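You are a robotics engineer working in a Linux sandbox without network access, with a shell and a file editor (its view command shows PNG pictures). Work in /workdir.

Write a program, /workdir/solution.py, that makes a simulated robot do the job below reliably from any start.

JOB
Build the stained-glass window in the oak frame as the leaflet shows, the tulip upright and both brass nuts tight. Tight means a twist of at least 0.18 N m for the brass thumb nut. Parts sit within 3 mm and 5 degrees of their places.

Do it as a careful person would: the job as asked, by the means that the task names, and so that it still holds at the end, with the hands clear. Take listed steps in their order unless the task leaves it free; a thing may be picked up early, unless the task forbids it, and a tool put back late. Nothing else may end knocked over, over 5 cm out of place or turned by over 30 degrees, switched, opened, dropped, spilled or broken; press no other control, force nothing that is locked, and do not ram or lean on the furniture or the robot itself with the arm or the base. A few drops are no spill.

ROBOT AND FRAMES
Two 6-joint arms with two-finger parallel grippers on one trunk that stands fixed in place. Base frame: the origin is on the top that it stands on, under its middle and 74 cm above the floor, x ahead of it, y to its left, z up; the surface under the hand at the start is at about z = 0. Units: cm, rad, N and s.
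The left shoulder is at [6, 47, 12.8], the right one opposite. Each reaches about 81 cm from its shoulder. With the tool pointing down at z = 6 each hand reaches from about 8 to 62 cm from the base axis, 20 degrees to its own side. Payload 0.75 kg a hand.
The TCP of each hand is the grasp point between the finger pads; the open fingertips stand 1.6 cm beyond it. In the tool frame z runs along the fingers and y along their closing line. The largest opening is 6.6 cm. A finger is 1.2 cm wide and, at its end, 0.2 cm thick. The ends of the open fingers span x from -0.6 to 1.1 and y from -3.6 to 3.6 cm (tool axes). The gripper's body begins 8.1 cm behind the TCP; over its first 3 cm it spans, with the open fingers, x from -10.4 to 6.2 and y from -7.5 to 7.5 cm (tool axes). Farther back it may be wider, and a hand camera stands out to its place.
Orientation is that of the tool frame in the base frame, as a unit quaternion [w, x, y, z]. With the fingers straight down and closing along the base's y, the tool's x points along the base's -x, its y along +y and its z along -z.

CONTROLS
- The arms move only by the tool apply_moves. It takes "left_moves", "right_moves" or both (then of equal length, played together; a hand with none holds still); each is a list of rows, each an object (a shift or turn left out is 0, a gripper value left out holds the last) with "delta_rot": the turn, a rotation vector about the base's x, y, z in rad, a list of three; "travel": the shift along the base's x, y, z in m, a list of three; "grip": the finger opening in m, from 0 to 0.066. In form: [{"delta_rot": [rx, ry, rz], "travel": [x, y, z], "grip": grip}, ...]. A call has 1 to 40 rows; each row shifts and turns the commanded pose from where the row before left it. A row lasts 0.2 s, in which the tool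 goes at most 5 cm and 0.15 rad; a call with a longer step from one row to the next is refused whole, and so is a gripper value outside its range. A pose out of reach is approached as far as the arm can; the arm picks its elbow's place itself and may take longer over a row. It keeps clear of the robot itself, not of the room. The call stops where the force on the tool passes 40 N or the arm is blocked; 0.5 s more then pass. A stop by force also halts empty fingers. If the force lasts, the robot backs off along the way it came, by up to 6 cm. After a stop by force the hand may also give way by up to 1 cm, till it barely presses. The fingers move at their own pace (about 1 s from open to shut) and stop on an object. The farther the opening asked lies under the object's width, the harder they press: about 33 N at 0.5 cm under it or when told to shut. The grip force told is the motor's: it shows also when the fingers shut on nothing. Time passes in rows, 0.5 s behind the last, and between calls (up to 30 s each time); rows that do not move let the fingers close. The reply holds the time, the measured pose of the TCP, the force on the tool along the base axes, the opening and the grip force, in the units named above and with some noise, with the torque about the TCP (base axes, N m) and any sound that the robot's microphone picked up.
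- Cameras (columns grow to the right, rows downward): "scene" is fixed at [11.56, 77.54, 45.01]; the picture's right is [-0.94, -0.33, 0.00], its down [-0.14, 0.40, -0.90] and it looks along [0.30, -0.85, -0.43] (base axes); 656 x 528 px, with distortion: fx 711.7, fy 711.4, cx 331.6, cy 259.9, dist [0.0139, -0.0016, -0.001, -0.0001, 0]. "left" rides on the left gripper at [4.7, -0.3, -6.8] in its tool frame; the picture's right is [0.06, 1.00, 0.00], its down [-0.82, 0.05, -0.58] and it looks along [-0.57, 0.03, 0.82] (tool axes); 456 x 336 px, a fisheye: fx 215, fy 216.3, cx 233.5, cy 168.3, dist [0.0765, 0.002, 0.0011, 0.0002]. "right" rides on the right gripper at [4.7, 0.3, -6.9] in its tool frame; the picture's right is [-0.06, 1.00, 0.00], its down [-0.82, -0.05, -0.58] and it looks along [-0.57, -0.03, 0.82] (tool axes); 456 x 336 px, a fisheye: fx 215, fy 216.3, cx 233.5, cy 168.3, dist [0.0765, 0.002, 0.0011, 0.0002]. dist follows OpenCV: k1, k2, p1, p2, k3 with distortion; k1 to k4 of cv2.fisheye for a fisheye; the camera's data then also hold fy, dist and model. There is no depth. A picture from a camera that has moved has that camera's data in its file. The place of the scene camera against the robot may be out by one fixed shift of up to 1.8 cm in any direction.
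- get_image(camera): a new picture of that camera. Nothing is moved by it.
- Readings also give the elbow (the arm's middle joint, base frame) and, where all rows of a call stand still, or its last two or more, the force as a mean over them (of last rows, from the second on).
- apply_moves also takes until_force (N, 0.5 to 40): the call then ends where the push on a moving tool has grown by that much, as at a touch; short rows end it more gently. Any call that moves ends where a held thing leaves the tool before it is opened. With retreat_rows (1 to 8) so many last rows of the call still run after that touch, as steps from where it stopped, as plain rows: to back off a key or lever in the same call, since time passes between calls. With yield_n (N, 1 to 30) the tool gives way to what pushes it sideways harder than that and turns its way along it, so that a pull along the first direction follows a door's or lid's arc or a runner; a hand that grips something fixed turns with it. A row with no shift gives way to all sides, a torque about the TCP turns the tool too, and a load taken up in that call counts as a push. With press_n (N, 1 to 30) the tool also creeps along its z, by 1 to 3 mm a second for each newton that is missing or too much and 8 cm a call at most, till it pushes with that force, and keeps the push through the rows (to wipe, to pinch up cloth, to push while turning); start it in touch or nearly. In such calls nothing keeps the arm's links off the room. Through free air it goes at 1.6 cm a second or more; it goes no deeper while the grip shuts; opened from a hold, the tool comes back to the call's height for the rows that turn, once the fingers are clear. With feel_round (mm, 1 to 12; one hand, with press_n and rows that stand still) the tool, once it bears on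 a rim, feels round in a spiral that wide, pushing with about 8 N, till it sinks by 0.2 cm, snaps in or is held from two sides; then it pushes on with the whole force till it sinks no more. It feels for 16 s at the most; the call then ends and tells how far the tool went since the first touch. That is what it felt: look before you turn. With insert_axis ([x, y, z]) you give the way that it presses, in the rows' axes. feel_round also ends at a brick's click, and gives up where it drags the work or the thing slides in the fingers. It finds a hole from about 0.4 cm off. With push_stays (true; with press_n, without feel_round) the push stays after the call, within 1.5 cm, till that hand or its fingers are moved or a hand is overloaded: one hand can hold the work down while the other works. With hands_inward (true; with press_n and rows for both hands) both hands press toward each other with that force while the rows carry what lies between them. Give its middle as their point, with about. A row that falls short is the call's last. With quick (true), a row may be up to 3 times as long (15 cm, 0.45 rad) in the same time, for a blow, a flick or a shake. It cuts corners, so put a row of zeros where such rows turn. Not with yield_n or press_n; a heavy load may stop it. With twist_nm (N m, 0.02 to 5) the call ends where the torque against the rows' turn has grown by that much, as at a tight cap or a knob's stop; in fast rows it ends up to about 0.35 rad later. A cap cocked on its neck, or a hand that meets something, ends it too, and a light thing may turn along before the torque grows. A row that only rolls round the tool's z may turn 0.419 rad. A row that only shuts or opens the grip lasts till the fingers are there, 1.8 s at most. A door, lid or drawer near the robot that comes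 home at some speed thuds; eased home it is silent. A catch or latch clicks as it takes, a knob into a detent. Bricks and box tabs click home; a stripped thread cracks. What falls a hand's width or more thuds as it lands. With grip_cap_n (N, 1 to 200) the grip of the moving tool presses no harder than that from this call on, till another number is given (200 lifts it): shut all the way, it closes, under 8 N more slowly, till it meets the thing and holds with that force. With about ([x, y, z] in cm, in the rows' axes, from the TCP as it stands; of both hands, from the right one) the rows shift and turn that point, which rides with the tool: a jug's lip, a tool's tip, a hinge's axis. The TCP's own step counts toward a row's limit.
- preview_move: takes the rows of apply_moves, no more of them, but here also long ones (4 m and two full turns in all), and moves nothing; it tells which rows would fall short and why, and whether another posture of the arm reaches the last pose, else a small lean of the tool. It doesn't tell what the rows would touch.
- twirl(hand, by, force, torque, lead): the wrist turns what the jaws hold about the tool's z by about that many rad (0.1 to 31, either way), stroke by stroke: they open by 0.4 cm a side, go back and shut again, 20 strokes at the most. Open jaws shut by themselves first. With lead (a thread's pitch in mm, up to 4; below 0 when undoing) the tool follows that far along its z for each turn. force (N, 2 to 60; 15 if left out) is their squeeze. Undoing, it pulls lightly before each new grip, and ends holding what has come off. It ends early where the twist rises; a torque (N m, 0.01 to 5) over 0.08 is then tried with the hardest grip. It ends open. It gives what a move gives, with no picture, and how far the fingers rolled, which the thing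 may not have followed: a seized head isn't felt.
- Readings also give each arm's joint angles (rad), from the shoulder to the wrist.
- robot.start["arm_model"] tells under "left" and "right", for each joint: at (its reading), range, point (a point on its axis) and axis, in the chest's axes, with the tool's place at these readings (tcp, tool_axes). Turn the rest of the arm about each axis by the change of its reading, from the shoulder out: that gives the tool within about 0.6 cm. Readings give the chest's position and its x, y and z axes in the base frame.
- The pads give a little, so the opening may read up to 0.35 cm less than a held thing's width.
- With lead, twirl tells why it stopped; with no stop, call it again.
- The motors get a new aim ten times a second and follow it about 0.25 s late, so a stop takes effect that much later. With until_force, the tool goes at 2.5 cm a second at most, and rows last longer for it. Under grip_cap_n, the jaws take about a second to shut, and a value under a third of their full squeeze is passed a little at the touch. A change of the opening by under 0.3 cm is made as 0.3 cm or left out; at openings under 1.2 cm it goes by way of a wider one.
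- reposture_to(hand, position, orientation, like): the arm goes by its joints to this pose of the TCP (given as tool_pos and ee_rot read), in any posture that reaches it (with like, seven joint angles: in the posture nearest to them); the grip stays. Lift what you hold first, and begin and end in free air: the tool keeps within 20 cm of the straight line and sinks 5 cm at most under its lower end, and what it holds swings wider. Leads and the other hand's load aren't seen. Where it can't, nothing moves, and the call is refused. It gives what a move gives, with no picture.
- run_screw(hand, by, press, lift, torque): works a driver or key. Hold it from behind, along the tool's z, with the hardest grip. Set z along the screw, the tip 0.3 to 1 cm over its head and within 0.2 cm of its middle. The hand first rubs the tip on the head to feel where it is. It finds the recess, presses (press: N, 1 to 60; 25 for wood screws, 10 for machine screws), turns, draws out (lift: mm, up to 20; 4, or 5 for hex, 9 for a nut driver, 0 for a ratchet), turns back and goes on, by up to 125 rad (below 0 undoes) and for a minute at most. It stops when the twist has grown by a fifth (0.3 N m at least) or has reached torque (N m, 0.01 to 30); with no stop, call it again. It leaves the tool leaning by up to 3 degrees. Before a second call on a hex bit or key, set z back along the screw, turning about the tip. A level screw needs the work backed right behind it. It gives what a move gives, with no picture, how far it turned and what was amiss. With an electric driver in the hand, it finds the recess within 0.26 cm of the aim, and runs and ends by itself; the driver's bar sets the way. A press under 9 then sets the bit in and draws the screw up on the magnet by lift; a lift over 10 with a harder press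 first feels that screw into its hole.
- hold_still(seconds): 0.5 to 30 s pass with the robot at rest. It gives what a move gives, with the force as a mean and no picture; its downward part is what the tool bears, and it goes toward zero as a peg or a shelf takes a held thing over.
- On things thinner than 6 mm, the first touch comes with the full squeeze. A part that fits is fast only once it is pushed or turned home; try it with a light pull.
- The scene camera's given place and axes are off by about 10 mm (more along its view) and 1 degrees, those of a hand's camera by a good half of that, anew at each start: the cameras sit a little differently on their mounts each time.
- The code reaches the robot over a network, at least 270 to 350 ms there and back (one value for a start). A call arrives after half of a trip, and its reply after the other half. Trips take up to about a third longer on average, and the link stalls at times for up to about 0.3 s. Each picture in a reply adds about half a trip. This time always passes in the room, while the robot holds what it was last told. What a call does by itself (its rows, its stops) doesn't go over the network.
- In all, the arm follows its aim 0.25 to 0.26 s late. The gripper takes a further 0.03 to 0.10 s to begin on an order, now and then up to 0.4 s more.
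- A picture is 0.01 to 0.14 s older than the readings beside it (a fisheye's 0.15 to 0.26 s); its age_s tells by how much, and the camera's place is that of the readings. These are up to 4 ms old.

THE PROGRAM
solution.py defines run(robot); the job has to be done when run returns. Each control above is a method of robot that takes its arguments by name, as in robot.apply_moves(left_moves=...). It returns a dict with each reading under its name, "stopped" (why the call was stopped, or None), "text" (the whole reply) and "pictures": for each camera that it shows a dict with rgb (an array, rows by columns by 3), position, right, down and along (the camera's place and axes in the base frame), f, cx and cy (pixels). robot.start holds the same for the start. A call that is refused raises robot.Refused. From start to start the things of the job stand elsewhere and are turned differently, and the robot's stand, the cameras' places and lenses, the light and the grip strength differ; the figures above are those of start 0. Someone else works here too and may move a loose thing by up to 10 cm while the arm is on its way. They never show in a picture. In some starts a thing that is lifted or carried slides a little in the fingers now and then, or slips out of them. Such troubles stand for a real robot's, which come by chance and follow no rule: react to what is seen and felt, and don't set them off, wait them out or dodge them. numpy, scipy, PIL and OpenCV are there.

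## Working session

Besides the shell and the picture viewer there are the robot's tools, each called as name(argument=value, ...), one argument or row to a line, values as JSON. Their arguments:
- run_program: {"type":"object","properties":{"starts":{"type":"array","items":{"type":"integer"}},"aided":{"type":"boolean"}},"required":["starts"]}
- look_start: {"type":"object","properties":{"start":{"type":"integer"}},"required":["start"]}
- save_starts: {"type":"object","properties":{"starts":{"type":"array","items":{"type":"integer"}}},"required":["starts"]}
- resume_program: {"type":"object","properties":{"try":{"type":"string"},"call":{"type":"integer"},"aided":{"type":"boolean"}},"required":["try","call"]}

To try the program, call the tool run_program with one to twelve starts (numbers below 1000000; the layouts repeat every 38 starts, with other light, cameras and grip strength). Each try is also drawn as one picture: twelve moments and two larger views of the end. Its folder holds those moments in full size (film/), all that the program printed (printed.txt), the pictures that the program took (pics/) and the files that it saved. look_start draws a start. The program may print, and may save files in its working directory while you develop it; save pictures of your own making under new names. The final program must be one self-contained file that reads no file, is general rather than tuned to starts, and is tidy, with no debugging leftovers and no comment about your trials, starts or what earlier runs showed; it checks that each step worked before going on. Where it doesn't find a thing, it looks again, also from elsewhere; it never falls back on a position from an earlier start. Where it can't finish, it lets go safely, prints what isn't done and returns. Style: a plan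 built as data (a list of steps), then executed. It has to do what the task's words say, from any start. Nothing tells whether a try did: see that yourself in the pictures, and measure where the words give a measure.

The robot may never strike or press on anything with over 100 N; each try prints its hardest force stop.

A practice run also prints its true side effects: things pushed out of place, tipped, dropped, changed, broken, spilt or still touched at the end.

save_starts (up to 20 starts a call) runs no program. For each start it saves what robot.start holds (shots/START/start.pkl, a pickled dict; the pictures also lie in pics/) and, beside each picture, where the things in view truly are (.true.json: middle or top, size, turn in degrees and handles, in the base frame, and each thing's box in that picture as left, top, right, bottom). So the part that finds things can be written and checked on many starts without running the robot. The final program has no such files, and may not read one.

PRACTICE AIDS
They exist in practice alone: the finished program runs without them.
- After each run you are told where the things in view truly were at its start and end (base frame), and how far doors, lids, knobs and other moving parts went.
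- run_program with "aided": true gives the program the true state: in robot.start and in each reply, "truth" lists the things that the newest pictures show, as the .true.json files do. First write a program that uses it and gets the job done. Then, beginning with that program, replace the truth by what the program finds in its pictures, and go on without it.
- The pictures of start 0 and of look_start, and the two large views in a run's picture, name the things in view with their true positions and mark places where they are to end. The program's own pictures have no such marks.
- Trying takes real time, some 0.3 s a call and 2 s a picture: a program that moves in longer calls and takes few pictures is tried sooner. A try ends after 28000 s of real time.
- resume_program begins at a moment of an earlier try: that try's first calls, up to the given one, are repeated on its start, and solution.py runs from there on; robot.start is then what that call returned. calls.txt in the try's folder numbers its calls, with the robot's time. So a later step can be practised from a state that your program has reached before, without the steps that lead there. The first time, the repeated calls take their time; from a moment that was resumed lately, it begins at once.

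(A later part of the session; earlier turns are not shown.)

```bash
cd /workdir && cat src/40_world.py src/45_clear.py src/50_motion.py
```

```text
# ---------------------------------------------------------------- what is known

class Body:
    """Something with a pose against its parent, or against the base, and six places in the filter."""

    def __init__(self, slot, kind=None):
        self.slot, self.kind, self.parent, self.place = slot, kind, None, np.eye(4)
        self.name, self.found, self.built = kind and kind.name, False, False

    def world(self):
        return self.parent.world() @ self.place if self.parent else self.place

    def known(self):
        return self.parent.known() if self.parent else self.found

    def middle(self):
        return carry(self.world(), self.kind.shape.middle)

    def slope(self, size):
        """The twist, in the base frame, that each entry of the filter gives it."""
        result = self.parent.slope(size) if self.parent else np.zeros((6, size))
        result[:, self.slot] += adjoint(self.world())
        return result

    def correct(self, step):
        self.place = self.place @ twisted(step[self.slot])


class Arm(Body):
    """An arm. Its joints are off their readings by fixed amounts; `place` is the rest of the tool's error."""

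    OFFSET_DOUBT = np.diag((np.array([0.6, 0.4, 0.4, 2.3, 2.0, 2.3]) * DEG) ** 2)
    REST_DOUBT = spread(0.13, 0.13, 0.13, 0.2, 0.2, 0.2)

    def __init__(self, world, side, start):
        super().__init__(world.allot(self.REST_DOUBT))
        self.side, self.offset_slot, self.offsets = side, world.allot(self.OFFSET_DOUBT), np.zeros(6)
        self.joints = solve_joints(side, tool_reading(side, start))
        self.command, self.opening = self.joints + slackness(side, self.joints)[0][0], start[side + '_grip_width']
        self.mount = invert(tool_reading(side, start)) @ camera_pose(start['pictures'][side])
        self.camera = Body(world.allot(spread(0.55, 0.55, 0.55, 0.5, 0.5, 0.5)))
        self.camera.parent, self.camera.place = self, self.mount
        self.load, self.table, self.other, self.found = None, None, None, True

    def tool_at(self, joints):
        return tool_pose(self.side, joints + self.offsets) @ self.place

    def joints_for(self, tools):
        """The readings at which the tool truly has these poses."""
        return solve_joints(self.side, tools @ invert(self.place)) - self.offsets

    def world(self):
        return self.tool_at(self.joints)

    def slope(self, size):
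        result = super().slope(size)
        result[:, self.offset_slot] = joint_twists(link_poses(self.side, self.joints + self.offsets)[0])
        return result

    def correct(self, step):
        super().correct(step)
        self.offsets = self.offsets + step[self.offset_slot]

    def shapes(self, joints=None):
        """Its links and its hand, for the other arm to see and to keep clear of."""
        links = link_poses(self.side, (self.joints if joints is None else joints) + self.offsets)[0]
        return [(UPPER_SHAPE, links[UPPER]), (FORE_SHAPE, links[FORE]),
                (hand_shape(round(self.opening, 1)), links[TOOL] @ self.place)]


class World:
    """The arms and the things, with one covariance over the errors of them all."""

    def __init__(self, start):
        self.covariance, self.things = np.zeros((0, 0)), []
        self.arms = left, right = [Arm(self, side, start) for side in SHOULDERS]
        left.other, right.other = right, left
        self.room = room_shapes() + UNSEEN

    def parts(self):
        return self.things + self.arms + [arm.camera for arm in self.arms]

    def allot(self, covariance):
        self.covariance = block_diag(self.covariance, covariance)
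        return slice(len(self.covariance) - 6, len(self.covariance))

    def add(self, kind, parent=None, place=np.eye(4), covariance=np.zeros((6, 6))):
        thing = Body(self.allot(covariance), kind)
        thing.parent, thing.place = parent, place
        self.things.append(thing)
        return thing

    def reset(self, thing, parent, place, covariance):
        """Sets a pose anew, forgetting what was known of it."""
        thing.parent, thing.place, thing.found = parent, place, True
        self.covariance[thing.slot], self.covariance[:, thing.slot] = 0, 0
        self.loosen(thing, covariance)

    def loosen(self, body, covariance):
        self.covariance[body.slot, body.slot] += covariance

    def slope(self, body, against=None):
        """How the filter's entries move a body against another, as a twist in its own frame."""
        size = len(self.covariance)
        return adjoint(invert(body.world())) @ (body.slope(size) - (against.slope(size) if against else 0))

    def doubt(self, body, against=None):
        slope = self.slope(body, against)
        return slope @ self.covariance @ slope.T

    def attach(self, thing, parent):
        """Gives a thing another parent where it is."""
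        change = np.eye(len(self.covariance))
        change[thing.slot] = self.slope(thing, parent)
        self.covariance = change @ self.covariance @ change.T
        thing.place, thing.parent = (invert(parent.world()) if parent else np.eye(4)) @ thing.world(), parent

    def relabel(self, thing, twin):
        """Gives a thing other axes, which leave its shape where it is."""
        change = np.eye(len(self.covariance))
        change[thing.slot, thing.slot] = adjoint(invert(twin))
        thing.place, self.covariance = thing.place @ twin, change @ self.covariance @ change.T

    def arm_moved(self, arm, joints):
        """Takes a new reading; the farther the arm went, the less its last error tells."""
        way = norm(joints - arm.joints)
        kept = np.exp(-way / 6 - (way / 0.8) ** 2)
        arm.joints, arm.place = joints, twisted(kept * twist_of(arm.place))
        self.covariance[arm.slot] *= kept
        self.covariance[:, arm.slot] *= kept
        self.loosen(arm, (1 - kept ** 2) * arm.REST_DOUBT)

    def learn(self, body, camera, seen):
        """Takes in a fit of a body that a camera has seen."""
        relative, total = invert(camera.world()) @ seen.place, np.zeros(len(self.covariance))
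        for _ in range(3):
            slope = self.slope(body, camera)
            link = self.covariance @ slope.T
            gain = link @ np.linalg.inv(np.eye(6) + seen.information @ (slope @ link + MODEL_DOUBT))
            miss = twist_of(invert(body.world()) @ camera.world() @ relative) + slope @ total
            step = gain @ (seen.information @ miss + seen.pull) - total
            total += step
            for part in self.parts():
                part.correct(step)
            if np.abs(step).max() < 0.005:
                break
        self.covariance -= gain @ seen.information @ link.T
        self.covariance = (self.covariance + self.covariance.T) / 2

    def save(self):
        return self.covariance.copy(), [(part, dict(vars(part))) for part in self.parts()]

    def restore(self, state):
        self.covariance = state[0].copy()
        for part, values in state[1]:
            vars(part).update(values)

    def shapes(self, without=()):
        return [(thing.kind.shape, thing.world()) for thing in self.things if thing.known() and thing not in without]

    def obstacles(self, arm, without=()):
        return self.room + self.shapes((arm.load, *without)) + arm.other.shapes()


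# ---------------------------------------------------------------- keeping clear

UPPER_SHAPE = Shape([box(3.0, 4.5, (0, 25), BLACK), box((-3.0, 9.0), 6.5, (25, 33.5), BLACK)], 1.0)
FORE_SHAPE = Shape([box(3.2, 4.8, (-3, 20), BLACK), box(3.5, 3.8, (20, 33.5), BLACK)], 1.0)
ARM_BALLS = ((UPPER, [(0, 0, 17), (1.5, -3.3, 29.5), (1.5, 3.3, 29.5)], 5.2),
             (FORE, [(0, 0, z) for z in range(0, 31, 5)], 5.6))
ARM_RADII = np.concatenate([[radius] * len(centres) for _, centres, radius in ARM_BALLS])


def fixed_shapes(*solids):
    return [(Shape([solid], 20.0), np.eye(4)) for solid in solids]


TRUNK = [(Shape([lathe([(5.5, 0), (5.5, 90)], BLACK, sides=12)], 1.0), np.eye(4))] + [
    (Shape([lathe([(10.5, 0), (10.5, 8), (8.5, 16)], BLACK, sides=12)], 1.0), shift(*at[:2])) for at in SHOULDERS.values()]
UNSEEN = fixed_shapes(box((12, 80), (-35, 45), (0, 22.5), ANY), box((48, 80), (-15, 45), (0, 27), ANY))


def room_shapes(side_wall=-60.0, front_wall=66.0, neighbour=42.0):
    """The table, the two walls, the next kit on the table and the robot's trunk."""
    return fixed_shapes(box(200, 200, (-50, 0), TABLE), box(200, (side_wall - 50, side_wall), 200, ANY),
                        box((front_wall, front_wall + 50), 200, 200, ANY),
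                        box((20, 80), (neighbour, 90), (0, 17), ANY)) + TRUNK


def separation(moving, places, fixed, cap):
    """The gap between two shapes, for many poses of the first in the frame of the second."""
    gaps = fixed.gaps(carry(places, moving.corners), cap)
    centres = carry(places, moving.middle[None])[:, 0]
    reach = np.ptp(centres, axis=0) / 2 + norm(moving.half) + cap
    rim = fixed.rim[(np.abs(fixed.rim - (centres.min(0) + centres.max(0)) / 2) < reach).all(1)]
    return np.minimum(gaps, moving.gaps(carry(invert(places), rim), cap)) if len(rim) else gaps


def shape_clearance(moving, places, obstacles, cap):
    """The gap between a shape and the obstacles, for many poses of it, up to `cap`."""
    gaps, centres = np.full(len(places), float(cap)), carry(places, moving.middle[None])[:, 0]
    for shape, place in obstacles:
        back = invert(place)
        near = (shape.rough_distance(carry(back, centres)) < norm(moving.half) + cap) & (gaps > -0.3)
        if near.any():
            gaps[near] = np.minimum(gaps[near], separation(moving, back @ places[near], shape, cap))
    return gaps


def clearance(arm, joints, obstacles, opening=None, load=None, cap=3.0):
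    """The gap between an arm and the obstacles for rows of readings; `load` is a shape and its pose in the hand."""
    links = link_poses(arm.side, joints + arm.offsets)
    balls = np.concatenate([carry(links[:, link], np.array(centres, float)) for link, centres, _ in ARM_BALLS], 1)
    tools, hand = links[:, TOOL] @ arm.place, hand_shape(round(arm.opening if opening is None else opening, 1))
    gaps = shape_clearance(hand, tools, obstacles, cap)
    if load:
        gaps = np.minimum(gaps, shape_clearance(load[0], tools @ load[1], obstacles, cap))
    for shape, place in obstacles:
        if norm(place[:2, 3] - SHOULDERS[arm.side][:2]) > 0.01:
            gaps = np.minimum(gaps, shape.gaps(carry(invert(place), balls), cap, ARM_RADII))
    return gaps


JOINT_REACH = np.array([50.0, 45.0, 40.0, 22.0, 24.0, 12.0])


def way_between(a, b):
    """Roughly how far, in cm, the hand goes between two sets of joint angles."""
    return norm((a - b) * JOINT_REACH)


def find_path(arm, goal, obstacles, load=None, margin=2.5):
    """Joint angles that lead from the arm's posture to the goal, clear of the obstacles; or None."""
    ends = np.array([arm.joints, goal])
    end_gaps = clearance(arm, ends, obstacles, load=load, cap=margin)
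    low, high = joint_limits(arm.side)

    def free_part(a, b):
        """The points from a toward b, as far as they are clear."""
        points = np.linspace(a, b, int(way_between(a, b) / 2.0) + 2)[1:]
        need = np.minimum(margin, (end_gaps - 0.2 + 0.12 * way_between(points[:, None], ends)).min(1))
        for first in range(0, len(points), 24):
            part = slice(first, first + 24)
            blocked = clearance(arm, points[part], obstacles, load=load, cap=margin) < need[part] - 1e-6
            if blocked.any():
                return points[:first + blocked.argmax()], False
        return points, True

    def grow(tree, toward):
        nearest = min(tree, key=lambda branch: way_between(branch[-1], toward))
        points, whole = free_part(nearest[-1], toward)
        if len(points) > 1 or whole:
            tree += [nearest + [point] for point in points[::-1][0 if whole else 1::8][::-1]]
        return whole

    def straighten(path):
        for _ in range(10):
            dense = np.concatenate([np.linspace(a, b, 4, endpoint=False) for a, b in zip(path, path[1:])] + [path[-1:]])
            i, j = np.sort(RANDOM.integers(len(dense), size=2))
            if j // 4 > i // 4 and j % 4 + (j // 4 - i // 4 - 1) and free_part(dense[i], dense[j])[1]:
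                path = path[:(i + 3) // 4] + [dense[i], dense[j]] + path[j // 4 + 1:]
        return path

    if free_part(*ends)[1]:
        return list(ends)
    trees = [[ends[0]]], [[ends[1]]]
    for tree, end in zip(trees, ends):
        tool = arm.tool_at(end)
        for way in (-tool[:3, 2], Z):
            for distance in (4, 8, 13):
                grow(tree, arm.joints_for(shift(*way * distance) @ tool).clip(low, high))
    for attempt in range(150):
        side, wide = attempt % 2, min(0.1 + attempt / 60, 1.0)
        sample = ends[side] + RANDOM.uniform(0, wide) * (ends[1 - side] - ends[side])
        sample += RANDOM.uniform(0.1, 0.9) * np.array([0, -0.8, 0, 0, -0.2, 0]) + RANDOM.normal(0, 0.7 * wide, 6)
        count = len(trees[side])
        grow(trees[side], sample.clip(low, high))
        if len(trees[side]) > count and grow(trees[1 - side], trees[side][-1][-1]):
            return straighten(trees[0][-1] + trees[1][-1][-2::-1])
    return None


# ---------------------------------------------------------------- moving


def paced(side, points, step, spin):
    """Points along a dense path of joint angles, one for each row, that start and end gently."""
    tools = link_poses(side, points)[:, TOOL]
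    turns = norm(Rotation.from_matrix(tools[1:, :3, :3] @ tools[:-1, :3, :3].swapaxes(1, 2)).as_rotvec())
    effort = np.max([norm(np.diff(tools[:, :3, 3], axis=0)) / step, turns / spin,
                     np.abs(np.diff(points, axis=0)).max(1) / (1.5 * spin)], 0)
    effort = np.r_[0, np.cumsum(effort + 1e-9)]
    speeds = np.r_[0.25, 0.65, np.ones(max(0, int(np.ceil(effort[-1] - 1.8)))), 0.65, 0.25]
    marks = np.cumsum(speeds) / speeds.sum() * effort[-1]
    return np.array([np.interp(marks, effort, column) for column in points.T]).T


def straight(arm, start, end, count=12):
    """The readings along the straight way between two poses of the tool."""
    return arm.joints_for(np.array([blend(start, end, share) for share in np.linspace(0, 1, count)]))


class Driver:
    """Moves the arms, and makes up for their sag and for the friction in their joints."""

    def __init__(self, robot, world):
        self.robot, self.world = robot, world

    def take(self, reply):
        for arm in self.world.arms:
            self.world.arm_moved(arm, solve_joints(arm.side, tool_reading(arm.side, reply)))
            arm.opening = reply[arm.side + '_grip_width']
        return reply

    def play(self, arm, rows, **options):
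        """Plays rows, and tells whether they ran to their end."""
        for first in range(0, len(rows), 40):
            try:
                reply = self.take(self.robot.apply_moves(**{arm.side + '_moves': rows[first:first + 40]}, **options))
            except self.robot.Refused as refusal:
                raise Trouble(f'a move was refused: {refusal}')
            if reply['stopped'] or 'out of reach' in reply['text']:
                arm.command = arm.joints + slackness(arm.side, arm.joints)[0][0]
                return False
        return True

    def command(self, arm, commands, still=2, grip=None, **options):
        tools = link_poses(arm.side, np.r_[[arm.command], commands])[:, TOOL]
        steps = np.diff(np.round(tools[:, :3, 3] - tools[0, :3, 3], 2), axis=0) / 100
        rows = [{'travel': list(step), 'delta_rot': list(twist_of(b @ invert(a))[3:])}
                for step, a, b in zip(steps, tools, tools[1:])] + [{} for _ in range(still)]
        if grip is not None:
            rows[0]['grip'] = grip / 100
        arm.command = commands[-1].copy()
        return self.play(arm, rows, **options)

    def follow(self, arm, joints, touching=False, **options):
        """Leads the readings through these rows of joint angles."""
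        start, lead, commands = arm.joints, np.zeros(6), []
        for a, b, sag, friction in zip(np.r_[[start], joints], joints, *slackness(arm.side, joints)):
            lead = np.clip(lead + (b - a) / 0.0015, -1, 1)
            commands.append(b + sag + friction * lead)
        whole = self.command(arm, np.array(commands), **options)
        if whole and not touching:
            self.anchor(arm, lead * (np.abs(lead) == 1) * (np.abs(joints - start).max(0) > 0.004))
        return whole

    def anchor(self, arm, turned):
        """Corrects what is thought to be commanded by where the joints came to rest, given how they last turned."""
        (sag,), (friction,) = slackness(arm.side, arm.joints)
        arm.command += 0.7 * np.abs(turned) * (arm.joints + sag + friction * turned - arm.command)
        arm.command = arm.command.clip(arm.joints + sag - 1.3 * friction, arm.joints + sag + 1.3 * friction)

    def glide(self, arm, target, step=1.2, **options):
        """Moves the tool straight to a pose."""
        points = straight(arm, arm.world(), target)
        if joint_room(arm.side, points).min() < -0.06:
            raise Trouble('a pose is out of reach')
        return self.follow(arm, paced(arm.side, points, step, 0.06 * step), **options)

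    def settle(self, arm, target, onward, **options):
        """Brings the tool to a pose such that every joint arrives turning as it will on the way onward."""
        goal = arm.joints_for(target)
        way = arm.joints_for(shift(*onward) @ target) - goal
        before = goal - np.where(way < 0, -1, 1) * np.maximum(np.abs(way), 0.005)
        legs = [paced(arm.side, np.linspace(a, b, 12), 1.2, 0.07) for a, b in ((arm.joints, before), (before, goal))]
        return self.follow(arm, np.concatenate(legs), **options)

    def travel(self, arm, goal, without=(), **options):
        """Brings an arm to these readings, round whatever is in the way."""
        load = arm.load and (arm.load.kind.shape, arm.load.place)
        for margin in (2.5, 1.8, 1.2):
            path = find_path(arm, goal, self.world.obstacles(arm, without), load, margin)
            if path is None:
                continue
            legs = [paced(arm.side, np.linspace(a, b, 30), 1.5 * margin, 0.12) for a, b in zip(path, path[1:])]
            if self.follow(arm, np.concatenate(legs), **options):
                return
        raise Trouble(f'the {arm.side} arm finds no way')

    def park(self, arm):
        outward = np.sign(SHOULDERS[arm.side][1])
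        goal = solve_joints(arm.side, shift(30, 42 * outward, 33) @ turn(Z, -0.3 * outward) @ turn(Y, np.pi - 0.3))
        if way_between(arm.joints, goal) > 6:
            self.travel(arm, goal)

    def grip(self, arm, opening, **options):
        self.play(arm, [{'grip': opening / 100}, {}], **options)
```

```bash
cd /workdir && cat src/55_eyes.py src/57_survey.py
```

```text
# ---------------------------------------------------------------- looking

class Ground:
    """The table from above, put together from several views, at some height over whatever things rest on."""

    CORNER, SIZE = np.array([-8.0, -76.0]), np.array([82.0, 136.0])

    def __init__(self, views, scene, height, material, cell):
        self.cell = cell
        grid = self.CORNER + cell * np.indices((self.SIZE / cell).astype(int)[::-1])[::-1].transpose(1, 2, 0)
        points = np.dstack([grid, support_height(scene, grid.reshape(-1, 2)).reshape(grid.shape[:2]) + height])
        total, self.weight = np.zeros((*grid.shape[:2], 4), np.float32), np.full(grid.shape[:2], 1e-6, np.float32)
        for view in views:
            pixels, sight = view.pixels(points), norm(points - view.pose[:3, 3])
            coarse = 4.0 * np.indices(view.size[::-1] // 4)[::-1].reshape(2, -1).T
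            depth = view.cast(view.rays(coarse), view.robot_parts + scene)[0].reshape(view.size[::-1] // 4)
            free = look_up(cv2.erode(depth.astype(np.float32), np.ones((3, 3))), pixels / 4) > sight - 4
            weight = (view.shows(pixels) & free) * (view.pose[2, 3] / sight) ** 2 * (30 / sight) ** 3
            total += weight[..., None] * look_up(np.dstack([view.colours(), view.materials(0)[material]]), pixels)
            self.weight += weight
        total /= self.weight[..., None]
        self.seen, self.points = self.weight > 0.01, points
        self.suits = np.where(self.seen, total[..., 3] / 255, 0.3).astype(np.float32)
        slopes = gradients(cv2.GaussianBlur(total[..., :3] * np.float32((3, 2, 1)), (0, 0), 0.8))
        inside = cv2.erode(self.seen.astype(np.uint8), np.ones((5, 5)))
        self.edges = [inside * part / (slopes[0] + slopes[2] + 0.05 ** 2) for part in slopes]

    def matches(self, length, width, count, wanted):
        """The poses at which a rectangle of the material suits it best, with their marks."""
        rim = min(0.6 + 0.15 * width, 2.0)
        reach = int((np.hypot(length, width) / 2 + 2 * rim) / self.cell)
        y, x = self.cell * (np.indices((2 * reach + 1,) * 2) - reach)
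        angles = np.arange(0, np.pi, np.clip(0.7 * width / length, 3 * DEG, 6 * DEG if length > 3 else 45 * DEG))
        best, heading = np.full(self.suits.shape, -1, np.float32), np.zeros(self.suits.shape)
        for angle in angles:
            cos, sin = np.cos(angle), np.sin(angle)
            u, v = np.abs(cos * x + sin * y) - length / 2, np.abs(cos * y - sin * x) - width / 2
            out = np.maximum(u, v)
            inside, ring, band = out < 0, (out > 0.3 * rim) & (out < 1.3 * rim), np.exp(-(out / (0.35 * rim)) ** 2)
            nx, ny = np.where(u > v, cos, -sin), np.where(u > v, sin, cos)
            kernels = [inside / inside.sum() - 0.6 * ring / ring.sum()]
            kernels += [0.8 * band / band.sum() * part for part in (nx * nx - 0.3, 2 * nx * ny, ny * ny - 0.3)]
            marks = sum(cv2.filter2D(layer, -1, kernel.astype(np.float32))
                        for layer, kernel in zip([self.suits] + self.edges, kernels))
            heading[marks > best] = angle
            best = np.maximum(best, marks)
        best[~wanted(self.points)] = -1
        for _ in range(count):
            at = np.unravel_index(best.argmax(), best.shape)
            yield best[at], shift(*self.points[at][:2]) @ turn(Z, heading[at])
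            best[norm(self.points[..., :2] - self.points[at][:2]) < 1.0 + 0.25 * length] = -1


def support_height(scene, spots):
    """The height of the table, or of the board or base on it, under these spots."""
    height = np.zeros(len(spots))
    for shape, place in scene:
        for kind in (FRAME, RACK, BOARD):
            if shape is kind.shape:
                length, width, top = kind.rests[0].footprint
                local = carry(invert(place), np.c_[spots, height])[:, :2]
                height[(np.abs(local) < (length / 2, width / 2)).all(1)] = top
    return height


def in_sight(eye, points, scene):
    """The share of the points that nothing hides from there."""
    rays, hidden = unit(points - eye), np.zeros(len(points), bool)
    for shape, place in scene:
        hidden[shape.cast(carry(invert(place), eye), rays @ place[:3, :3], norm(points - eye) - 1.5)[0]] = True
    return 1 - hidden.mean()


class Eyes:
    """Takes pictures and brings what they show into the filter."""

    def __init__(self, robot, world, driver):
        self.robot, self.world, self.driver = robot, world, driver

    def snap(self, arm, picture=None):
        picture = picture or self.robot.get_image(camera=arm.side)['pictures'][arm.side]
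        self.world.arm_moved(arm, solve_joints(arm.side, camera_pose(picture) @ invert(arm.mount)))
        arm.table = table_colour(picture['rgb'], arm.table)
        view = View(picture, arm.table)
        view.arm, view.joints, view.opening, view.other = arm, arm.joints, arm.opening, arm.other.shapes()
        return self.aim(view)

    def aim(self, view):
        """Gives a view the pose that is now thought right for it."""
        tool = view.arm.tool_at(view.joints)
        view.pose = tool @ view.arm.camera.place
        view.robot_parts = [(finger_shape(round(view.opening, 1)), tool)] + view.other + TRUNK
        return view

    @contextlib.contextmanager
    def back_at(self, view):
        """Lets the filter go back to the posture in which a view was taken."""
        now = view.arm.joints
        self.world.arm_moved(view.arm, view.joints)
        yield self.aim(view)
        self.world.arm_moved(view.arm, now)

    def measure_fingers(self, view):
        """Learns from the fingers' outline how the camera sits on its mount."""
        arm = view.arm
        with self.back_at(view):
            view.robot_parts = []
            seen = fit([view], finger_shape(round(view.opening, 2)), arm.world(), self.world.doubt(arm, arm.camera), [],
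                       lambda points: points[:, 2] > -2.3)
            if seen.quality > 0.6:
                self.world.learn(arm, arm.camera, seen._replace(information=seen.information / 3, pull=seen.pull / 3))
        return seen

    def measure(self, view, thing, enough=0.45):
        """Fits a thing to a view, and learns from that if it suits."""
        with self.back_at(view):
            seen = fit([view], thing.kind.shape, thing.world(), self.world.doubt(thing, view.arm.camera),
                       self.world.shapes([thing]))
            if seen.quality > enough and seen.amount > 6:
                self.world.learn(thing, view.arm.camera, seen)
        return seen

    def best_views(self, views, thing, count):
        """The views that show most of a thing."""
        others = self.world.shapes([thing])
        amounts = [Outline(self.aim(view), thing.kind.shape, thing.world(), others).weight.sum() for view in views]
        return [views[i] for i in np.argsort(amounts)[::-1][:count] if amounts[i] > 6]

    def try_out(self, thing, place, covariance, views):
        """Supposes a thing to be about there. Gives how well the views bear that out, and the filter after them."""
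        before = self.world.save()
        self.world.reset(thing, None, place, covariance)
        fits = []
        for view in self.best_views(views, thing, 3):
            fits.append(self.measure(view, thing, 0.3))
            if fits[0].quality < 0.3:
                break
        quality = sum(seen.quality * seen.amount for seen in fits) / (sum(seen.amount for seen in fits) + 10)
        others = self.world.shapes([thing] + [other for other in self.world.things if other.parent is thing])
        overlap = thing.kind.shape.overlap(thing.world(), others + TRUNK)
        after = self.world.save()
        self.world.restore(before)
        return quality - overlap, after

    def suppose(self, thing, place, views, rests, good=0.72):
        """Tries the ways in which a thing may rest about there; gives the best mark and the filter after it."""
        best = -1.0, None
        for rest in rests:
            quality, state = self.try_out(thing, place @ rest.place, rest.doubt, views)
            best = max(best, (quality - rest.rarity, state), key=lambda entry: entry[0])
            if best[0] > good:
                break
        return best

    def on_table(self, spots):
        """Which of these spots lie on the part of the table that belongs to the job."""
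        inside = [shape.rough_distance(spots) > 1.0 for shape, _ in self.world.room[1:4]]
        return np.all(inside + [norm(spots[..., :2] - at[:2]) > 10 for at in SHOULDERS.values()], 0) & (spots[..., 0] > -4) & (spots[..., 1] < 42)

    def find(self, things, views, wanted=lambda spots: True, rare=False):
        """Looks for things of one kind in the views, and tells whether all were found."""
        kind, spots = things[0].kind, []
        for thing in things:
            thing.found = False
        scene, rests = self.world.shapes(), [rest for rest in kind.rests if rare or rest.rarity < RARE]
        for footprint in dict.fromkeys(rest.footprint for rest in rests):
            length, width, height = footprint
            ground = Ground(list(map(self.aim, views)), scene, height, kind.material, 0.25 if width < 3 else 0.5)
            for mark, place in ground.matches(length, width, len(things) + 3, lambda at: self.on_table(at) & wanted(at)):
                place[2, 3] = support_height(scene, place[None, :2, 3])[0]
                if rare or place[2, 3] < BASE_TOP:
                    spots.append((mark, place, [rest for rest in rests if rest.footprint == footprint]))
        spots.sort(key=lambda spot: -spot[0])
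        for thing in things:
            best = 1.1, None, None
            for number, (mark, place, rests) in enumerate(spots):
                if mark + 0.33 < best[0]:
                    break
                quality, state = self.suppose(thing, place, views, rests)
                if quality > 0.3 and mark + quality / 2 > best[0]:
                    best = mark + quality / 2, state, number
            if best[1] is None:
                return False
            self.world.restore(best[1])
            del spots[best[2]]
        return True

    def face_colours(self, pane, views):
        """The colours over a pane's face, and the heights at which they lie."""
        grid = np.array(list(itertools.product(np.linspace(-2.6, 2.6, 12), [0], np.linspace(1.4, 6.2, 14))))
        total, weight = np.zeros(grid.shape), np.zeros(len(grid))
        for view in map(self.aim, views):
            off_face = carry(invert(pane.world()), view.pose[:3, 3])[1]
            points = carry(pane.world(), grid + 0.2 * np.sign(off_face) * Y)
            pixels, sight = view.pixels(points), norm(points - view.pose[:3, 3])
            free = view.cast(view.rays(pixels), self.world.shapes() + view.robot_parts)[0] > sight - 0.3
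            share = (free & view.shows(pixels)) * (abs(off_face) / sight ** 2) ** 3
            total += share[:, None] * look_up(view.colours(), pixels[None])[0]
            weight += share
        return total[weight > 0, :2] / weight[weight > 0, None], grid[weight > 0, 2]

    def stances(self, arm, target, distance, rise, count=3000):
        """Random readings at which the camera shows a point above its fingers, and where it then stands."""
        heading, rise = RANDOM.uniform(0, 2 * np.pi, count), RANDOM.uniform(*rise, count) * DEG
        back = np.c_[np.cos(heading) * np.cos(rise), np.sin(heading) * np.cos(rise), np.sin(rise)]
        right = unit(np.cross(-back, Z))
        angles = np.c_[RANDOM.uniform(-np.pi, np.pi, count), RANDOM.uniform(-24, -14, count) * DEG]
        axes = np.stack([right, np.cross(-back, right), -back], -1) @ Rotation.from_euler('ZX', angles).as_matrix()
        places = target + back * RANDOM.uniform(*distance, (count, 1))
        joints = arm.joints_for(poses(axes, places) @ invert(arm.camera.place))
        usable = joint_room(arm.side, joints) > 0.05
        return joints[usable], places[usable]

    def go_to_see(self, arm, points, distance, rise, dislike=None, keep_off=(), scene=None):
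        """Takes the camera to where it sees these points; `dislike` rates the directions from them to it."""
        target = np.mean(points, 0)
        joints, places = self.stances(arm, target, distance, rise)
        cost = 0.5 * norm(places - target) + 0.08 * way_between(joints, arm.joints)
        order = np.argsort(cost + (dislike(unit(places - target)) if dislike else 0))[:400]
        obstacles = self.world.obstacles(arm) + list(keep_off)
        scene = (self.world.shapes() if scene is None else scene) + TRUNK + list(keep_off)
        failures = 0
        for batch in np.array_split(order, 10):
            for index in batch[clearance(arm, joints[batch], obstacles) > 2.4] if len(batch) else ():
                if in_sight(places[index], points, scene) > 0.6:
                    try:
                        self.driver.travel(arm, joints[index])
                        return unit(places[index] - target)
                    except Trouble:
                        failures += 1
                        if failures > 2:
                            return None
        return None


# ---------------------------------------------------------------- finding everything

SURVEY_SPOTS = {'left': ((30, 22), (45, 12), (32, -3), (18, 5), (30, 32)),
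                'right': ((30, -8), (48, -15), (45, -42), (25, -45), (12, -22), (28, -25))}
PANE_COLOURS = {'blue pane': (0.07, 0.05), 'amber pane': (0.36, -0.46),
                'leaf pane': (0.13, -0.22), 'tulip pane': (0.41, -0.11)}


class Survey:
    """Looks over the whole table and enters the things in the world."""

    def __init__(self, world, driver, eyes):
        self.world, self.driver, self.eyes = world, driver, eyes
        self.frame, self.rack, self.board, self.leaflet = (world.add(kind) for kind in (FRAME, RACK, BOARD, LEAFLET))
        self.panes = [world.add(PANE, self.rack, shift(x, y, BOARD_TOP), spread(0.08, 0.03, 0.01, 0.4, 0.05, 0.3))
                      for x, y in RACK_PLACES]
        for x, y in HOLDER_PLACES:
            world.add(LONG, self.board, shift(x, y, BOARD_TOP), spread(0.04, 0.04, 0.01, 0.5, 0.5, 1.5))
        self.loose = [[world.add(kind) for _ in range(count)] for kind, count in ((RAIL, 1), (NUT, 2), (SHORT, 3))]

    def sweep(self, arm, scatter=0.0):
        """Views from above of an arm's side of the table."""
        self.driver.park(arm.other)
        views = []
        for spot in SURVEY_SPOTS[arm.side]:
            point = np.r_[spot + RANDOM.normal(0, scatter, 2), 0.0]
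            if self.eyes.go_to_see(arm, [point], (32, 44), (62, 89), lambda back: 25 * norm(back[:, :2]), scene=[]) is not None:
                views.append(self.eyes.snap(arm))
        return views

    def inspect(self, thing):
        """Looks closely at a loose thing, tries every way in which it may lie, and tells whether it is there."""
        middle, views, seen_from = thing.middle(), [], []
        for arm in sorted(self.world.arms, key=lambda arm: norm(middle - SHOULDERS[arm.side])):
            self.driver.park(arm.other)
            self.driver.grip(arm, WIDEST)
            for _ in range(2 - len(views)):
                back = self.eyes.go_to_see(arm, carry(thing.world(), thing.kind.shape.corners[::5]), (16, 30), (35, 85),
                                           lambda backs: sum(30 * np.maximum(backs @ old - 0.6, 0) for old in seen_from),
                                           scene=self.world.shapes([thing]))
                if back is not None:
                    seen_from.append(back)
                    views.append(self.eyes.snap(arm))
            if len(views) == 2:
                break
        return bool(views) and self.eyes.find([thing], views, lambda spots: norm(spots[..., :2] - middle[:2]) < 2.5, True)

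    def run(self, start):
        views = [self.eyes.snap(arm, start['pictures'][arm.side]) for arm in self.world.arms]
        for attempt in range(3):
            for arm in self.world.arms:
                own = self.sweep(arm, 4.0 * attempt)
                for view in own[:3]:
                    self.eyes.measure_fingers(view)
                views += own
            if self.enter(views):
                return
            views = views[-6:]
        raise Trouble('the frame, the rack or the strip board was not found')

    def enter(self, views):
        for stand in (self.frame, self.rack, self.board):
            if not stand.found and self.eyes.find([stand], views):
                for view in self.eyes.best_views(views, stand, 9)[3:]:
                    self.eyes.measure(view, stand)
        if not (self.frame.found and self.rack.found and self.board.found and self.name_panes(views)):
            return False
        self.find_leaflet(views)
        self.find_walls(views)
        for things in self.loose:
            self.eyes.find(things, views)
        return True

    def name_panes(self, views):
        names = [step.part for step in PLAN if step.part in PANE_COLOURS]
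        faces = [self.eyes.face_colours(pane, views) for pane in self.panes]
        if min(len(colours) for colours, _ in faces) < 60:
            return False
        misses = [[norm(colours.mean(0) - PANE_COLOURS[name]) ** 2 for name in names] for colours, _ in faces]
        for pane, index, face in zip(self.panes, linear_sum_assignment(misses)[1], faces):
            pane.name = names[index]
            set_upright(self.world, pane, *face)
        return True

    def find_leaflet(self, views):
        """The leaflet stands on the side of the paper's patch that faces the robot."""
        ground = Ground(list(map(self.eyes.aim, views)), self.world.shapes(), 0.0, PAPER, 0.5)
        _, labels, sizes, _ = cv2.connectedComponentsWithStats(np.uint8(ground.suits > 0.6))
        if len(sizes) < 2 or sizes[1:, -1].max() < 300:
            return
        paper = ground.points[labels == 1 + sizes[1:, -1].argmax()]
        feet = []
        for heading in np.arange(-135, -45, 1.0) * DEG:
            local = carry(turn(Z, -heading), paper)
            feet.append((local[local[:, 1] < local[:, 1].min() + 1.5], heading))
        foot, heading = max(feet, key=lambda entry: len(entry[0]))
        place = turn(Z, heading) @ shift((foot[:, 0].min() + foot[:, 0].max()) / 2, foot[:, 1].min() + 9.6)
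        self.world.reset(self.leaflet, None, place, spread(0.5, 0.5, 0.01, 0.03, 0.03, 1.0))

    def find_walls(self, views):
        """The walls stand just beyond where the table is seen to end."""
        ground = Ground(list(map(self.eyes.aim, views)), self.world.shapes(), 0.0, TABLE, 0.5)
        table, (x, y, _) = ground.suits > 0.6, ground.points.transpose(2, 0, 1)
        rows, columns = table.sum(1) > 30, (table & (y < 0)).sum(0) > 30
        self.world.room = room_shapes(y[rows].min() - 3.5, x[:, columns].max() - 0.5, self.rack.middle()[1] + 20)


def set_upright(world, pane, colours, heights):
    """Turns a pane's own axes over if its tulip or its leaves show that it stands on its head."""
    marks = {'tulip pane': colours[:, 0], 'leaf pane': colours[:, 1]}.get(pane.name)
    if marks is not None and np.corrcoef(marks, heights)[0, 1] < -0.1:
        world.relabel(pane, half_turns(PANE_HEIGHT / 2)[1])
```

```bash
cd /workdir && cat src/60_plan.py src/70_work.py src/90_run.py
```

```text
# ---------------------------------------------------------------- choosing grips

# A part comes straight down to its seat. `entry` is how high above it the part first meets its
# guides, and `drop` from how high it may slide home where the hand cannot follow it.
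Seat = namedtuple('Seat', 'place entry drop')
Choice = namedtuple('Choice', 'cost arm grip')
HOVER, STAND_OFF, HAND_OVER_COST = 2.0, 5.0, 6.0
LIFTS = {'long strip': 4.0, 'pane': 3.0}


def opening_for(grip, room=2.0):
    return round(min(grip.width + room, WIDEST), 1)


def raised(places, heights):
    """Each of the poses at each of the heights above it."""
    return np.array([shift(z=height) for height in heights]) @ places[:, None]


def path_costs(arm, tools, obstacles, opening, margin):
    """For rows of poses: what each pose costs for being near an obstacle or a joint's limit."""
    joints = arm.joints_for(tools)
    room = joint_room(arm.side, joints)
    gaps, usable = np.full(room.shape, -1.0), (room > 0.02).all(1) & (np.ptp(joints, axis=1) < 1.5).all(1)
    if usable.any():
        gaps[usable] = clearance(arm, joints[usable].reshape(-1, 6), obstacles, opening, cap=1.5).reshape(-1, tools.shape[1])
    return np.where(gaps > margin, 3.0 * (1 - np.minimum(room / 0.2, 1)) ** 2 + 1.5 * (1.5 - gaps) ** 2, np.inf)


class Planner:
    """Chooses hands and grips. It leaves the idle arm out of account, as that makes room when asked."""

    def __init__(self, world):
        self.world = world

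    def surroundings(self, thing):
        return self.world.room + self.world.shapes([thing])

    def picks(self, thing, arm):
        """For each of the kind's grips the best way to take the thing with it from where it rests."""
        kind, obstacles, result = thing.kind, self.surroundings(thing), []
        for width in dict.fromkeys(grip.width for grip in kind.grips):
            group = [grip for grip in kind.grips if grip.width == width]
            holds = np.array([twin @ grip.tool for grip in group for twin in kind.twins])
            tools = thing.world() @ holds
            way = np.stack([tools @ shift(z=-STAND_OFF), tools @ shift(z=-STAND_OFF / 2), tools,
                            shift(z=LIFTS.get(kind.name, 2.0)) @ tools], 1)
            costs = path_costs(arm, way, obstacles, opening_for(group[0]), 0.03).mean(1) + 1.5 * (1 + tools[:, 2, 2])
            for grip, own, options in zip(group, costs.reshape(len(group), -1), holds.reshape(len(group), -1, 4, 4)):
                result.append((grip, Choice(own.min() + grip.cost, arm, grip._replace(tool=options[own.argmin()]))))
        order = {id(grip): choice for grip, choice in result}
        return [order[id(grip)] for grip in kind.grips]

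    def placings(self, thing, seat, arm, grips):
        """For each grip: the cost of seating the thing, its pose there, and how high above that it is let go."""
        kind, obstacles = thing.kind, self.surroundings(thing)
        places = seat.place @ np.array(kind.twins)
        heights = np.r_[np.arange(0, min(seat.drop, seat.entry) + 0.1, 0.5), seat.entry, seat.entry + HOVER]
        result = [(np.inf, None, None)] * len(grips)
        for width in dict.fromkeys(grip.width for grip in grips):
            group = [number for number, grip in enumerate(grips) if grip.width == width and grip.places]
            if not group:
                continue
            tools = np.array([place @ grips[number].tool for number in group for place in places])
            costs = path_costs(arm, raised(tools, heights), obstacles, width + 0.4, 0.15)
            worst = np.maximum.accumulate(costs[:, ::-1], 1)[:, :1:-1] + heights[:-2]
            total = (worst.min(1) + 2.0 * (1 + tools[:, 2, 2]) * (kind is not LONG)).reshape(len(group), -1)
            for row, number in enumerate(group):
                twin = total[row].argmin()
                result[number] = total[row, twin], places[twin], heights[worst[row * len(places) + twin].argmin()]
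        return result

    def second_grips(self, thing, held, grip):
        """The ways in which another hand can take a grip beside the one that holds."""
        tools = np.array(thing.kind.twins) @ grip.tool
        tools = tools[norm(carry(tools, -12 * Z[None])[:, 0] - carry(held.tool, -12 * Z)) > 15]
        giver, hand = [(hand_shape(opening_for(held, 1.0)), held.tool)], hand_shape(opening_for(grip))
        for back in (0, 2, 4):
            if len(tools):
                tools = tools[shape_clearance(hand, tools @ shift(z=-back), giver, 1.0) > 0.5]
        return [grip._replace(tool=tool) for tool in tools]

    def meeting(self, thing, giver, held, grip, count=2500):
        """The giver's readings at which the other hand can take the thing with that grip; or None."""
        taker, obstacles = giver.other, self.surroundings(thing)
        spots = RANDOM.uniform((14, -22, 16), (40, 22, 42), (count, 3))
        places = poses(Rotation.random(count, RANDOM).as_matrix(), spots) @ shift(*-thing.kind.shape.middle)
        givers = giver.joints_for(places @ held.tool)
        takers = taker.joints_for(np.stack([places @ grip.tool, places @ grip.tool @ shift(z=-STAND_OFF)], 1))
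        room = np.minimum(joint_room(giver.side, givers), joint_room(taker.side, takers).min(1))
        for index in np.argsort(-np.minimum(room, 0.35) + 0.002 * way_between(givers, giver.joints))[:40]:
            load = thing.kind.shape, invert(held.tool)
            if (room[index] > 0.08 and clearance(giver, givers[index, None], obstacles, load=load)[0] > 2.9
                    and clearance(taker, takers[index], obstacles + giver.shapes(givers[index])[:2]).min() > 2.9):
                return givers[index]
        return None

    def takeover(self, thing, giver, held, costs, limit=np.inf):
        """The best grip for the other hand, given what each would cost it later, and where the hands meet."""
        options = ((costs[number], grip) for number in np.argsort(costs) if costs[number] < limit
                   for grip in self.second_grips(thing, held, thing.kind.grips[number]))
        for cost, grip in itertools.islice(options, 6):
            joints = self.meeting(thing, giver, held, grip)
            if joints is not None:
                return Choice(cost, giver.other, grip), joints
        return None, None

    def seating_costs(self, thing, seat, arm):
        grips = thing.kind.grips
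        return np.array([cost + grip.cost for grip, (cost, _, _) in zip(grips, self.placings(thing, seat, arm, grips))])

    def first_grip(self, thing, seat):
        """The hand and grip to take a thing with: one that also seats it, or else one to hand it over from."""
        picks = {arm: self.picks(thing, arm) for arm in self.world.arms}
        seating = {arm: self.seating_costs(thing, seat, arm) for arm in self.world.arms}
        best = min((choice._replace(cost=choice.cost + later) for arm in picks
                    for choice, later in zip(picks[arm], seating[arm])), key=lambda choice: choice.cost)
        for arm in picks:
            least = seating[arm.other].min() + HAND_OVER_COST
            for choice in sorted(picks[arm], key=lambda choice: choice.cost):
                if not choice.cost + least < best.cost:
                    break
                limit = best.cost - choice.cost - HAND_OVER_COST
                second, _ = self.takeover(thing, arm, choice.grip, seating[arm.other], limit)
                if second:
                    best = choice._replace(cost=choice.cost + second.cost + HAND_OVER_COST)
        if not np.isfinite(best.cost):
            raise Trouble(f'no hand can bring the {thing.name} to its place')
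        return best


# ---------------------------------------------------------------- the work

PECKS = 24


class Hands:
    """Takes things, passes them from hand to hand and lets them go."""

    def __init__(self, world, driver, eyes, planner):
        self.world, self.driver, self.eyes, self.planner = world, driver, eyes, planner

    def look(self, arm, *things):
        view = self.eyes.snap(arm)
        return [self.eyes.measure(view, thing).quality for thing in things]

    def in_hand(self, thing, *sigmas):
        """A covariance for a held thing from deviations in the tool's axes."""
        to_thing = adjoint(invert(thing.place) @ shift(*PAD))
        return to_thing @ spread(*sigmas) @ to_thing.T

    def close_on(self, thing, arm, grip):
        """Brings the open fingers from the stand-off round a thing and shuts them."""
        base = [thing.parent] if thing.parent and thing.parent.kind else []
        for back in (STAND_OFF, 2.6):
            self.driver.glide(arm, thing.world() @ grip.tool @ shift(z=-back))
            view = self.eyes.snap(arm)
            self.eyes.measure_fingers(view)
            if [self.eyes.measure(view, seen).quality for seen in base + [thing]][-1] < 0.4:
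                raise Trouble(f'the {thing.name} is not seen where it was')
        for _ in range(3):
            target = thing.world() @ grip.tool
            self.driver.glide(arm, target, 0.8)
            if norm(target[:3, 3] - arm.world()[:3, 3]) < 0.18:
                break
        self.driver.grip(arm, 0.0)
        if not max(grip.width - 0.45, 0.12) < arm.opening < grip.width + 0.3:
            raise Trouble(f'the fingers missed the {thing.name}')
        off = twist_of(invert(grip.tool) @ invert(thing.world()) @ arm.world()) * (1, 0, 1, 0, 1, 0)
        arm.load, arm.grip = thing, grip
        self.world.reset(thing, arm, invert(grip.tool @ twisted(off)), np.zeros((6, 6)))
        self.world.loosen(thing, self.in_hand(thing, 0.12, 0.03, 0.12, 1.0, 2.0, 1.0))
        for stand in base:
            self.world.loosen(stand, spread(0.3, 0.3, 0, 0, 0, 1.5))

    def take(self, thing, arm, grip):
        self.driver.park(arm.other)
        self.driver.grip(arm, opening_for(grip))
        self.driver.travel(arm, arm.joints_for(thing.world() @ grip.tool @ shift(z=-STAND_OFF)))
        self.close_on(thing, arm, grip)
        self.driver.glide(arm, shift(z=LIFTS.get(thing.kind.name, 2.0)) @ arm.world())
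        self.check_hold(arm)

    def check_hold(self, arm):
        """Looks where the held thing now sits in the fingers, and gives that view."""
        thing = arm.load
        if arm.opening < max(arm.grip.width - 0.5, 0.12):
            raise Trouble(f'the {thing.name} has slipped out')
        view = self.eyes.snap(arm)
        for scale in (1, 6):
            self.world.loosen(thing, self.in_hand(thing, *scale * np.array([0.04, 0, 0.04]), 0.2, 0.6 * scale, 0.2))
            if self.eyes.measure(view, thing).quality > 0.45:
                break
        return view

    def held_grip(self, arm):
        return arm.grip._replace(tool=invert(arm.load.place))

    def let_go(self, arm, parent, room=0.8):
        self.driver.grip(arm, opening_for(arm.grip, room))
        self.world.attach(arm.load, parent)
        arm.load = None

    def back_off(self, arm, distance):
        """Draws the hand away, the clearest way between straight back and straight up."""
        tool, obstacles = arm.world(), self.world.obstacles(arm)
        ways = [unit(share * Z - (1 - share) * tool[:3, 2]) for share in (0, 0.25, 0.5, 0.75, 1)]
        marks = []
        for way in ways:
            joints = straight(arm, tool, shift(*way * distance) @ tool)[1:]
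            gaps = clearance(arm, joints, obstacles, cap=1.0)
            marks.append(gaps.min() + gaps.mean() + 20 * min(joint_room(arm.side, joints).min(), 0))
        self.driver.glide(arm, shift(*ways[np.argmax(marks)] * distance) @ tool, 1.5)

    def hand_over(self, thing, grip, meeting):
        giver = thing.parent
        taker = giver.other
        self.driver.park(taker)
        self.driver.travel(giver, meeting)
        self.check_hold(giver)
        self.driver.grip(taker, opening_for(grip))
        self.driver.travel(taker, taker.joints_for(thing.world() @ grip.tool @ shift(z=-STAND_OFF)))
        self.close_on(thing, taker, grip)
        giver.load = None
        self.driver.grip(giver, opening_for(giver.grip, 1.5))
        self.driver.glide(giver, giver.world() @ shift(z=-STAND_OFF))
        self.check_hold(taker)


class Builder:
    """Carries out the steps of the plan."""

    def __init__(self, robot):
        self.robot, self.world = robot, World(robot.start)
        self.driver = Driver(robot, self.world)
        self.eyes = Eyes(robot, self.world, self.driver)
        self.planner = Planner(self.world)
        self.hands = Hands(self.world, self.driver, self.eyes, self.planner)
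        self.survey = Survey(self.world, self.driver, self.eyes)
        self.frame = self.survey.frame

    def seat(self, step):
        height, place = step.place[2, 3], self.frame.world() @ step.place
        if step.action == 'stand':
            return Seat(place, BASE_TOP - height, 0)
        if step.part == SHORT.name:
            return Seat(place, POST_TOP + 0.6 - height, 7)
        if step.action == 'slide':
            return Seat(place, POST_TOP - height, 11 if height == BASE_TOP else 4)
        return Seat(place, STUD_TOP - height, 0)

    def fetch(self, step):
        """Brings a part for the step into a hand that can seat it."""
        seat = self.seat(step)
        parts = [thing for thing in self.world.things if thing.name == step.part and not thing.built and thing.known()]
        choices = []
        for part in parts:
            with contextlib.suppress(Trouble):
                choices.append((self.planner.first_grip(part, seat), part))
        if not choices:
            raise Trouble(f'no {step.part} is within reach')
        choice, part = min(choices, key=lambda entry: entry[0].cost)
        self.hands.take(part, choice.arm, choice.grip)
        arm, held = choice.arm, self.hands.held_grip(choice.arm)
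        own = self.planner.placings(part, seat, arm, [held])[0][0]
        second, meeting = self.planner.takeover(part, arm, held, self.planner.seating_costs(part, seat, arm.other),
                                                own - HAND_OVER_COST)
        if second:
            self.hands.hand_over(part, second.grip, meeting)
        return part

    def built(self):
        return [thing for thing in self.world.things if thing.built]

    def watch(self, part):
        """Looks at the held part and the frame with both cameras."""
        arm = part.parent
        views = [self.hands.check_hold(arm)] + ([self.eyes.snap(arm.other)] if self.watching else [])
        for view in views:
            for thing in [self.frame] + [thing for thing in self.built() if thing.kind in (LONG, RAIL)]:
                self.eyes.measure(view, thing)
            if view.arm is not arm:
                self.eyes.measure(view, part)

    def goal(self, step, part, height, aside=(0, 0)):
        """The tool's pose that holds the part so high over its place."""
        place = self.frame.world() @ shift(*aside, height) @ step.place
        return place @ invert(part.place)

    def bring_over(self, step, part):
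        """Takes the part over its place and the other camera to where it sees it enter."""
        arm, seat = part.parent, self.seat(step)
        cost, place, release = self.planner.placings(part, seat, arm, [self.hands.held_grip(arm)])[0]
        if not np.isfinite(cost):
            raise Trouble(f'the {part.name} cannot be seated as it is held')
        self.world.relabel(part, invert(invert(seat.place) @ place))
        self.driver.park(arm.other)
        self.driver.travel(arm, arm.joints_for(self.goal(step, part, seat.entry + HOVER)))
        ends = part.kind.shape.bounds[:, 0] * (0.9 if part.kind is not NUT else 0)
        points = carry(seat.place, np.array([(x, 0, seat.entry + 0.3) for x in ends]))
        own = unit(arm.camera.world()[:3, 3] - points.mean(0))
        keep_off = [shape for height in (seat.entry, (seat.entry + release) / 2, release)
                    for shape in arm.shapes(arm.joints_for(self.goal(step, part, height)))]
        across = seat.place[:3, 1] * (step.action != 'stand')
        self.driver.grip(arm.other, WIDEST)
        self.watching = self.eyes.go_to_see(
            arm.other, points, (14, 38), (10, 65), lambda back: 8 * (back @ own) ** 2 - 8 * (back @ across) ** 2, keep_off,
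            self.world.shapes([part])) is not None
        return seat, release

    def miss(self, step, part):
        """Where the part's two lower ends are against their places, in the frame's axes."""
        ends = np.array([(x, 0, 0) for x in part.kind.shape.bounds[:, 0]])
        return carry(invert(self.frame.world() @ step.place) @ part.world(), ends) - ends

    def height(self, step, part):
        return self.miss(step, part)[:, 2].mean()

    def guides(self, step, height):
        """How far the grooves on a column's two sides lie off their places, where the part is so high."""
        offsets = np.zeros((2, 2))
        for strip in self.built() if step.action == 'slide' else ():
            side = strip.place[0, 3] - step.place[0, 3]
            if strip.kind is LONG and abs(side) < COLUMN:
                point = carry(strip.place, Z * (step.place[2, 3] + height - SOCKET_FLOOR))
                offsets[int(side > 0)] = point[:2] - (np.sign(point[0]) * SOCKET_U, 0)
        return offsets

    def plunge(self, step, part, levels, aim):
        """Lowers the part from level to level, and tells whether it followed."""
        arm = part.parent
        for level in levels:
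            target = self.goal(step, part, level, aim)
            self.driver.follow(arm, paced(arm.side, straight(arm, arm.world(), target), 0.5, 0.03), touching=True)
            if self.height(step, part) > level + 0.24:
                return False
        return True

    def enter(self, step, part, mouth, levels):
        """Pecks with the part at the opening so high over its seat, in ever wider rings, until it goes in."""
        arm = part.parent
        for attempt in range(PECKS):
            if attempt % 4 == 0:
                self.driver.settle(arm, self.goal(step, part, mouth + 0.6), -Z)
                self.watch(part)
            aim = self.guides(step, mouth).mean(0)
            aim += 0.035 * np.sqrt(max(attempt - 1, 0)) * np.array([np.cos(2.4 * attempt), np.sin(2.4 * attempt)])
            for _ in range(4):
                self.driver.settle(arm, self.goal(step, part, mouth + 0.35, aim), -Z)
                if np.abs(self.miss(step, part)[:, :2] - aim).max() < 0.07:
                    break
            if self.plunge(step, part, levels, aim):
                return aim
            self.driver.glide(arm, self.goal(step, part, mouth + 0.8, aim), 0.8)
        raise Trouble(f'the {part.name} does not go in')

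    def lower(self, step, part, height, aim):
        """Lowers the part in its guides, a little at a time."""
        arm, top = part.parent, self.height(step, part)
        for level in np.linspace(top, height, int(abs(top - height) / 2.0) + 2)[1:]:
            self.driver.glide(arm, self.goal(step, part, level, aim), 0.8)
            if self.height(step, part) > level + 0.45:
                raise Trouble(f'the {part.name} jams')

    def insert(self, step, part, seat, release):
        deep = 0.3 * (part.kind is SHORT)
        aim = self.enter(step, part, seat.entry, seat.entry - deep - np.array([0.65, 1.2]))
        self.lower(step, part, max(release, 0.35), aim)


# ---------------------------------------------------------------- the plan

# A step names what is done with which part, and the part's place in the frame.
Step = namedtuple('Step', 'action part place')
COLUMN, STRIP_LEVEL = 2 * SOCKET_U, BASE_TOP + PANE_HEIGHT + HEART / 2
PLAN = [
    Step('stand', 'long strip', shift(-SOCKET_U, 0, SOCKET_FLOOR)),
    Step('stand', 'long strip', shift(SOCKET_U, 0, SOCKET_FLOOR)),
    Step('slide', 'blue pane', shift(-COLUMN, 0, BASE_TOP)),
    Step('slide', 'leaf pane', shift(0, 0, BASE_TOP)),
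    Step('slide', 'blue pane', shift(COLUMN, 0, BASE_TOP)),
    Step('slide', 'short strip', shift(-COLUMN, 0, STRIP_LEVEL)),
    Step('slide', 'short strip', shift(0, 0, STRIP_LEVEL)),
    Step('slide', 'short strip', shift(COLUMN, 0, STRIP_LEVEL)),
    Step('slide', 'amber pane', shift(-COLUMN, 0, STRIP_LEVEL + HEART / 2)),
    Step('slide', 'tulip pane', shift(0, 0, STRIP_LEVEL + HEART / 2)),
    Step('slide', 'amber pane', shift(COLUMN, 0, STRIP_LEVEL + HEART / 2)),
    Step('cap', 'top rail', shift(0, 0, POST_TOP)),
    Step('screw', 'brass nut', shift(-STUD_U, 0, POST_TOP + RAIL_HEIGHT)),
    Step('screw', 'brass nut', shift(STUD_U, 0, POST_TOP + RAIL_HEIGHT)),
]
```

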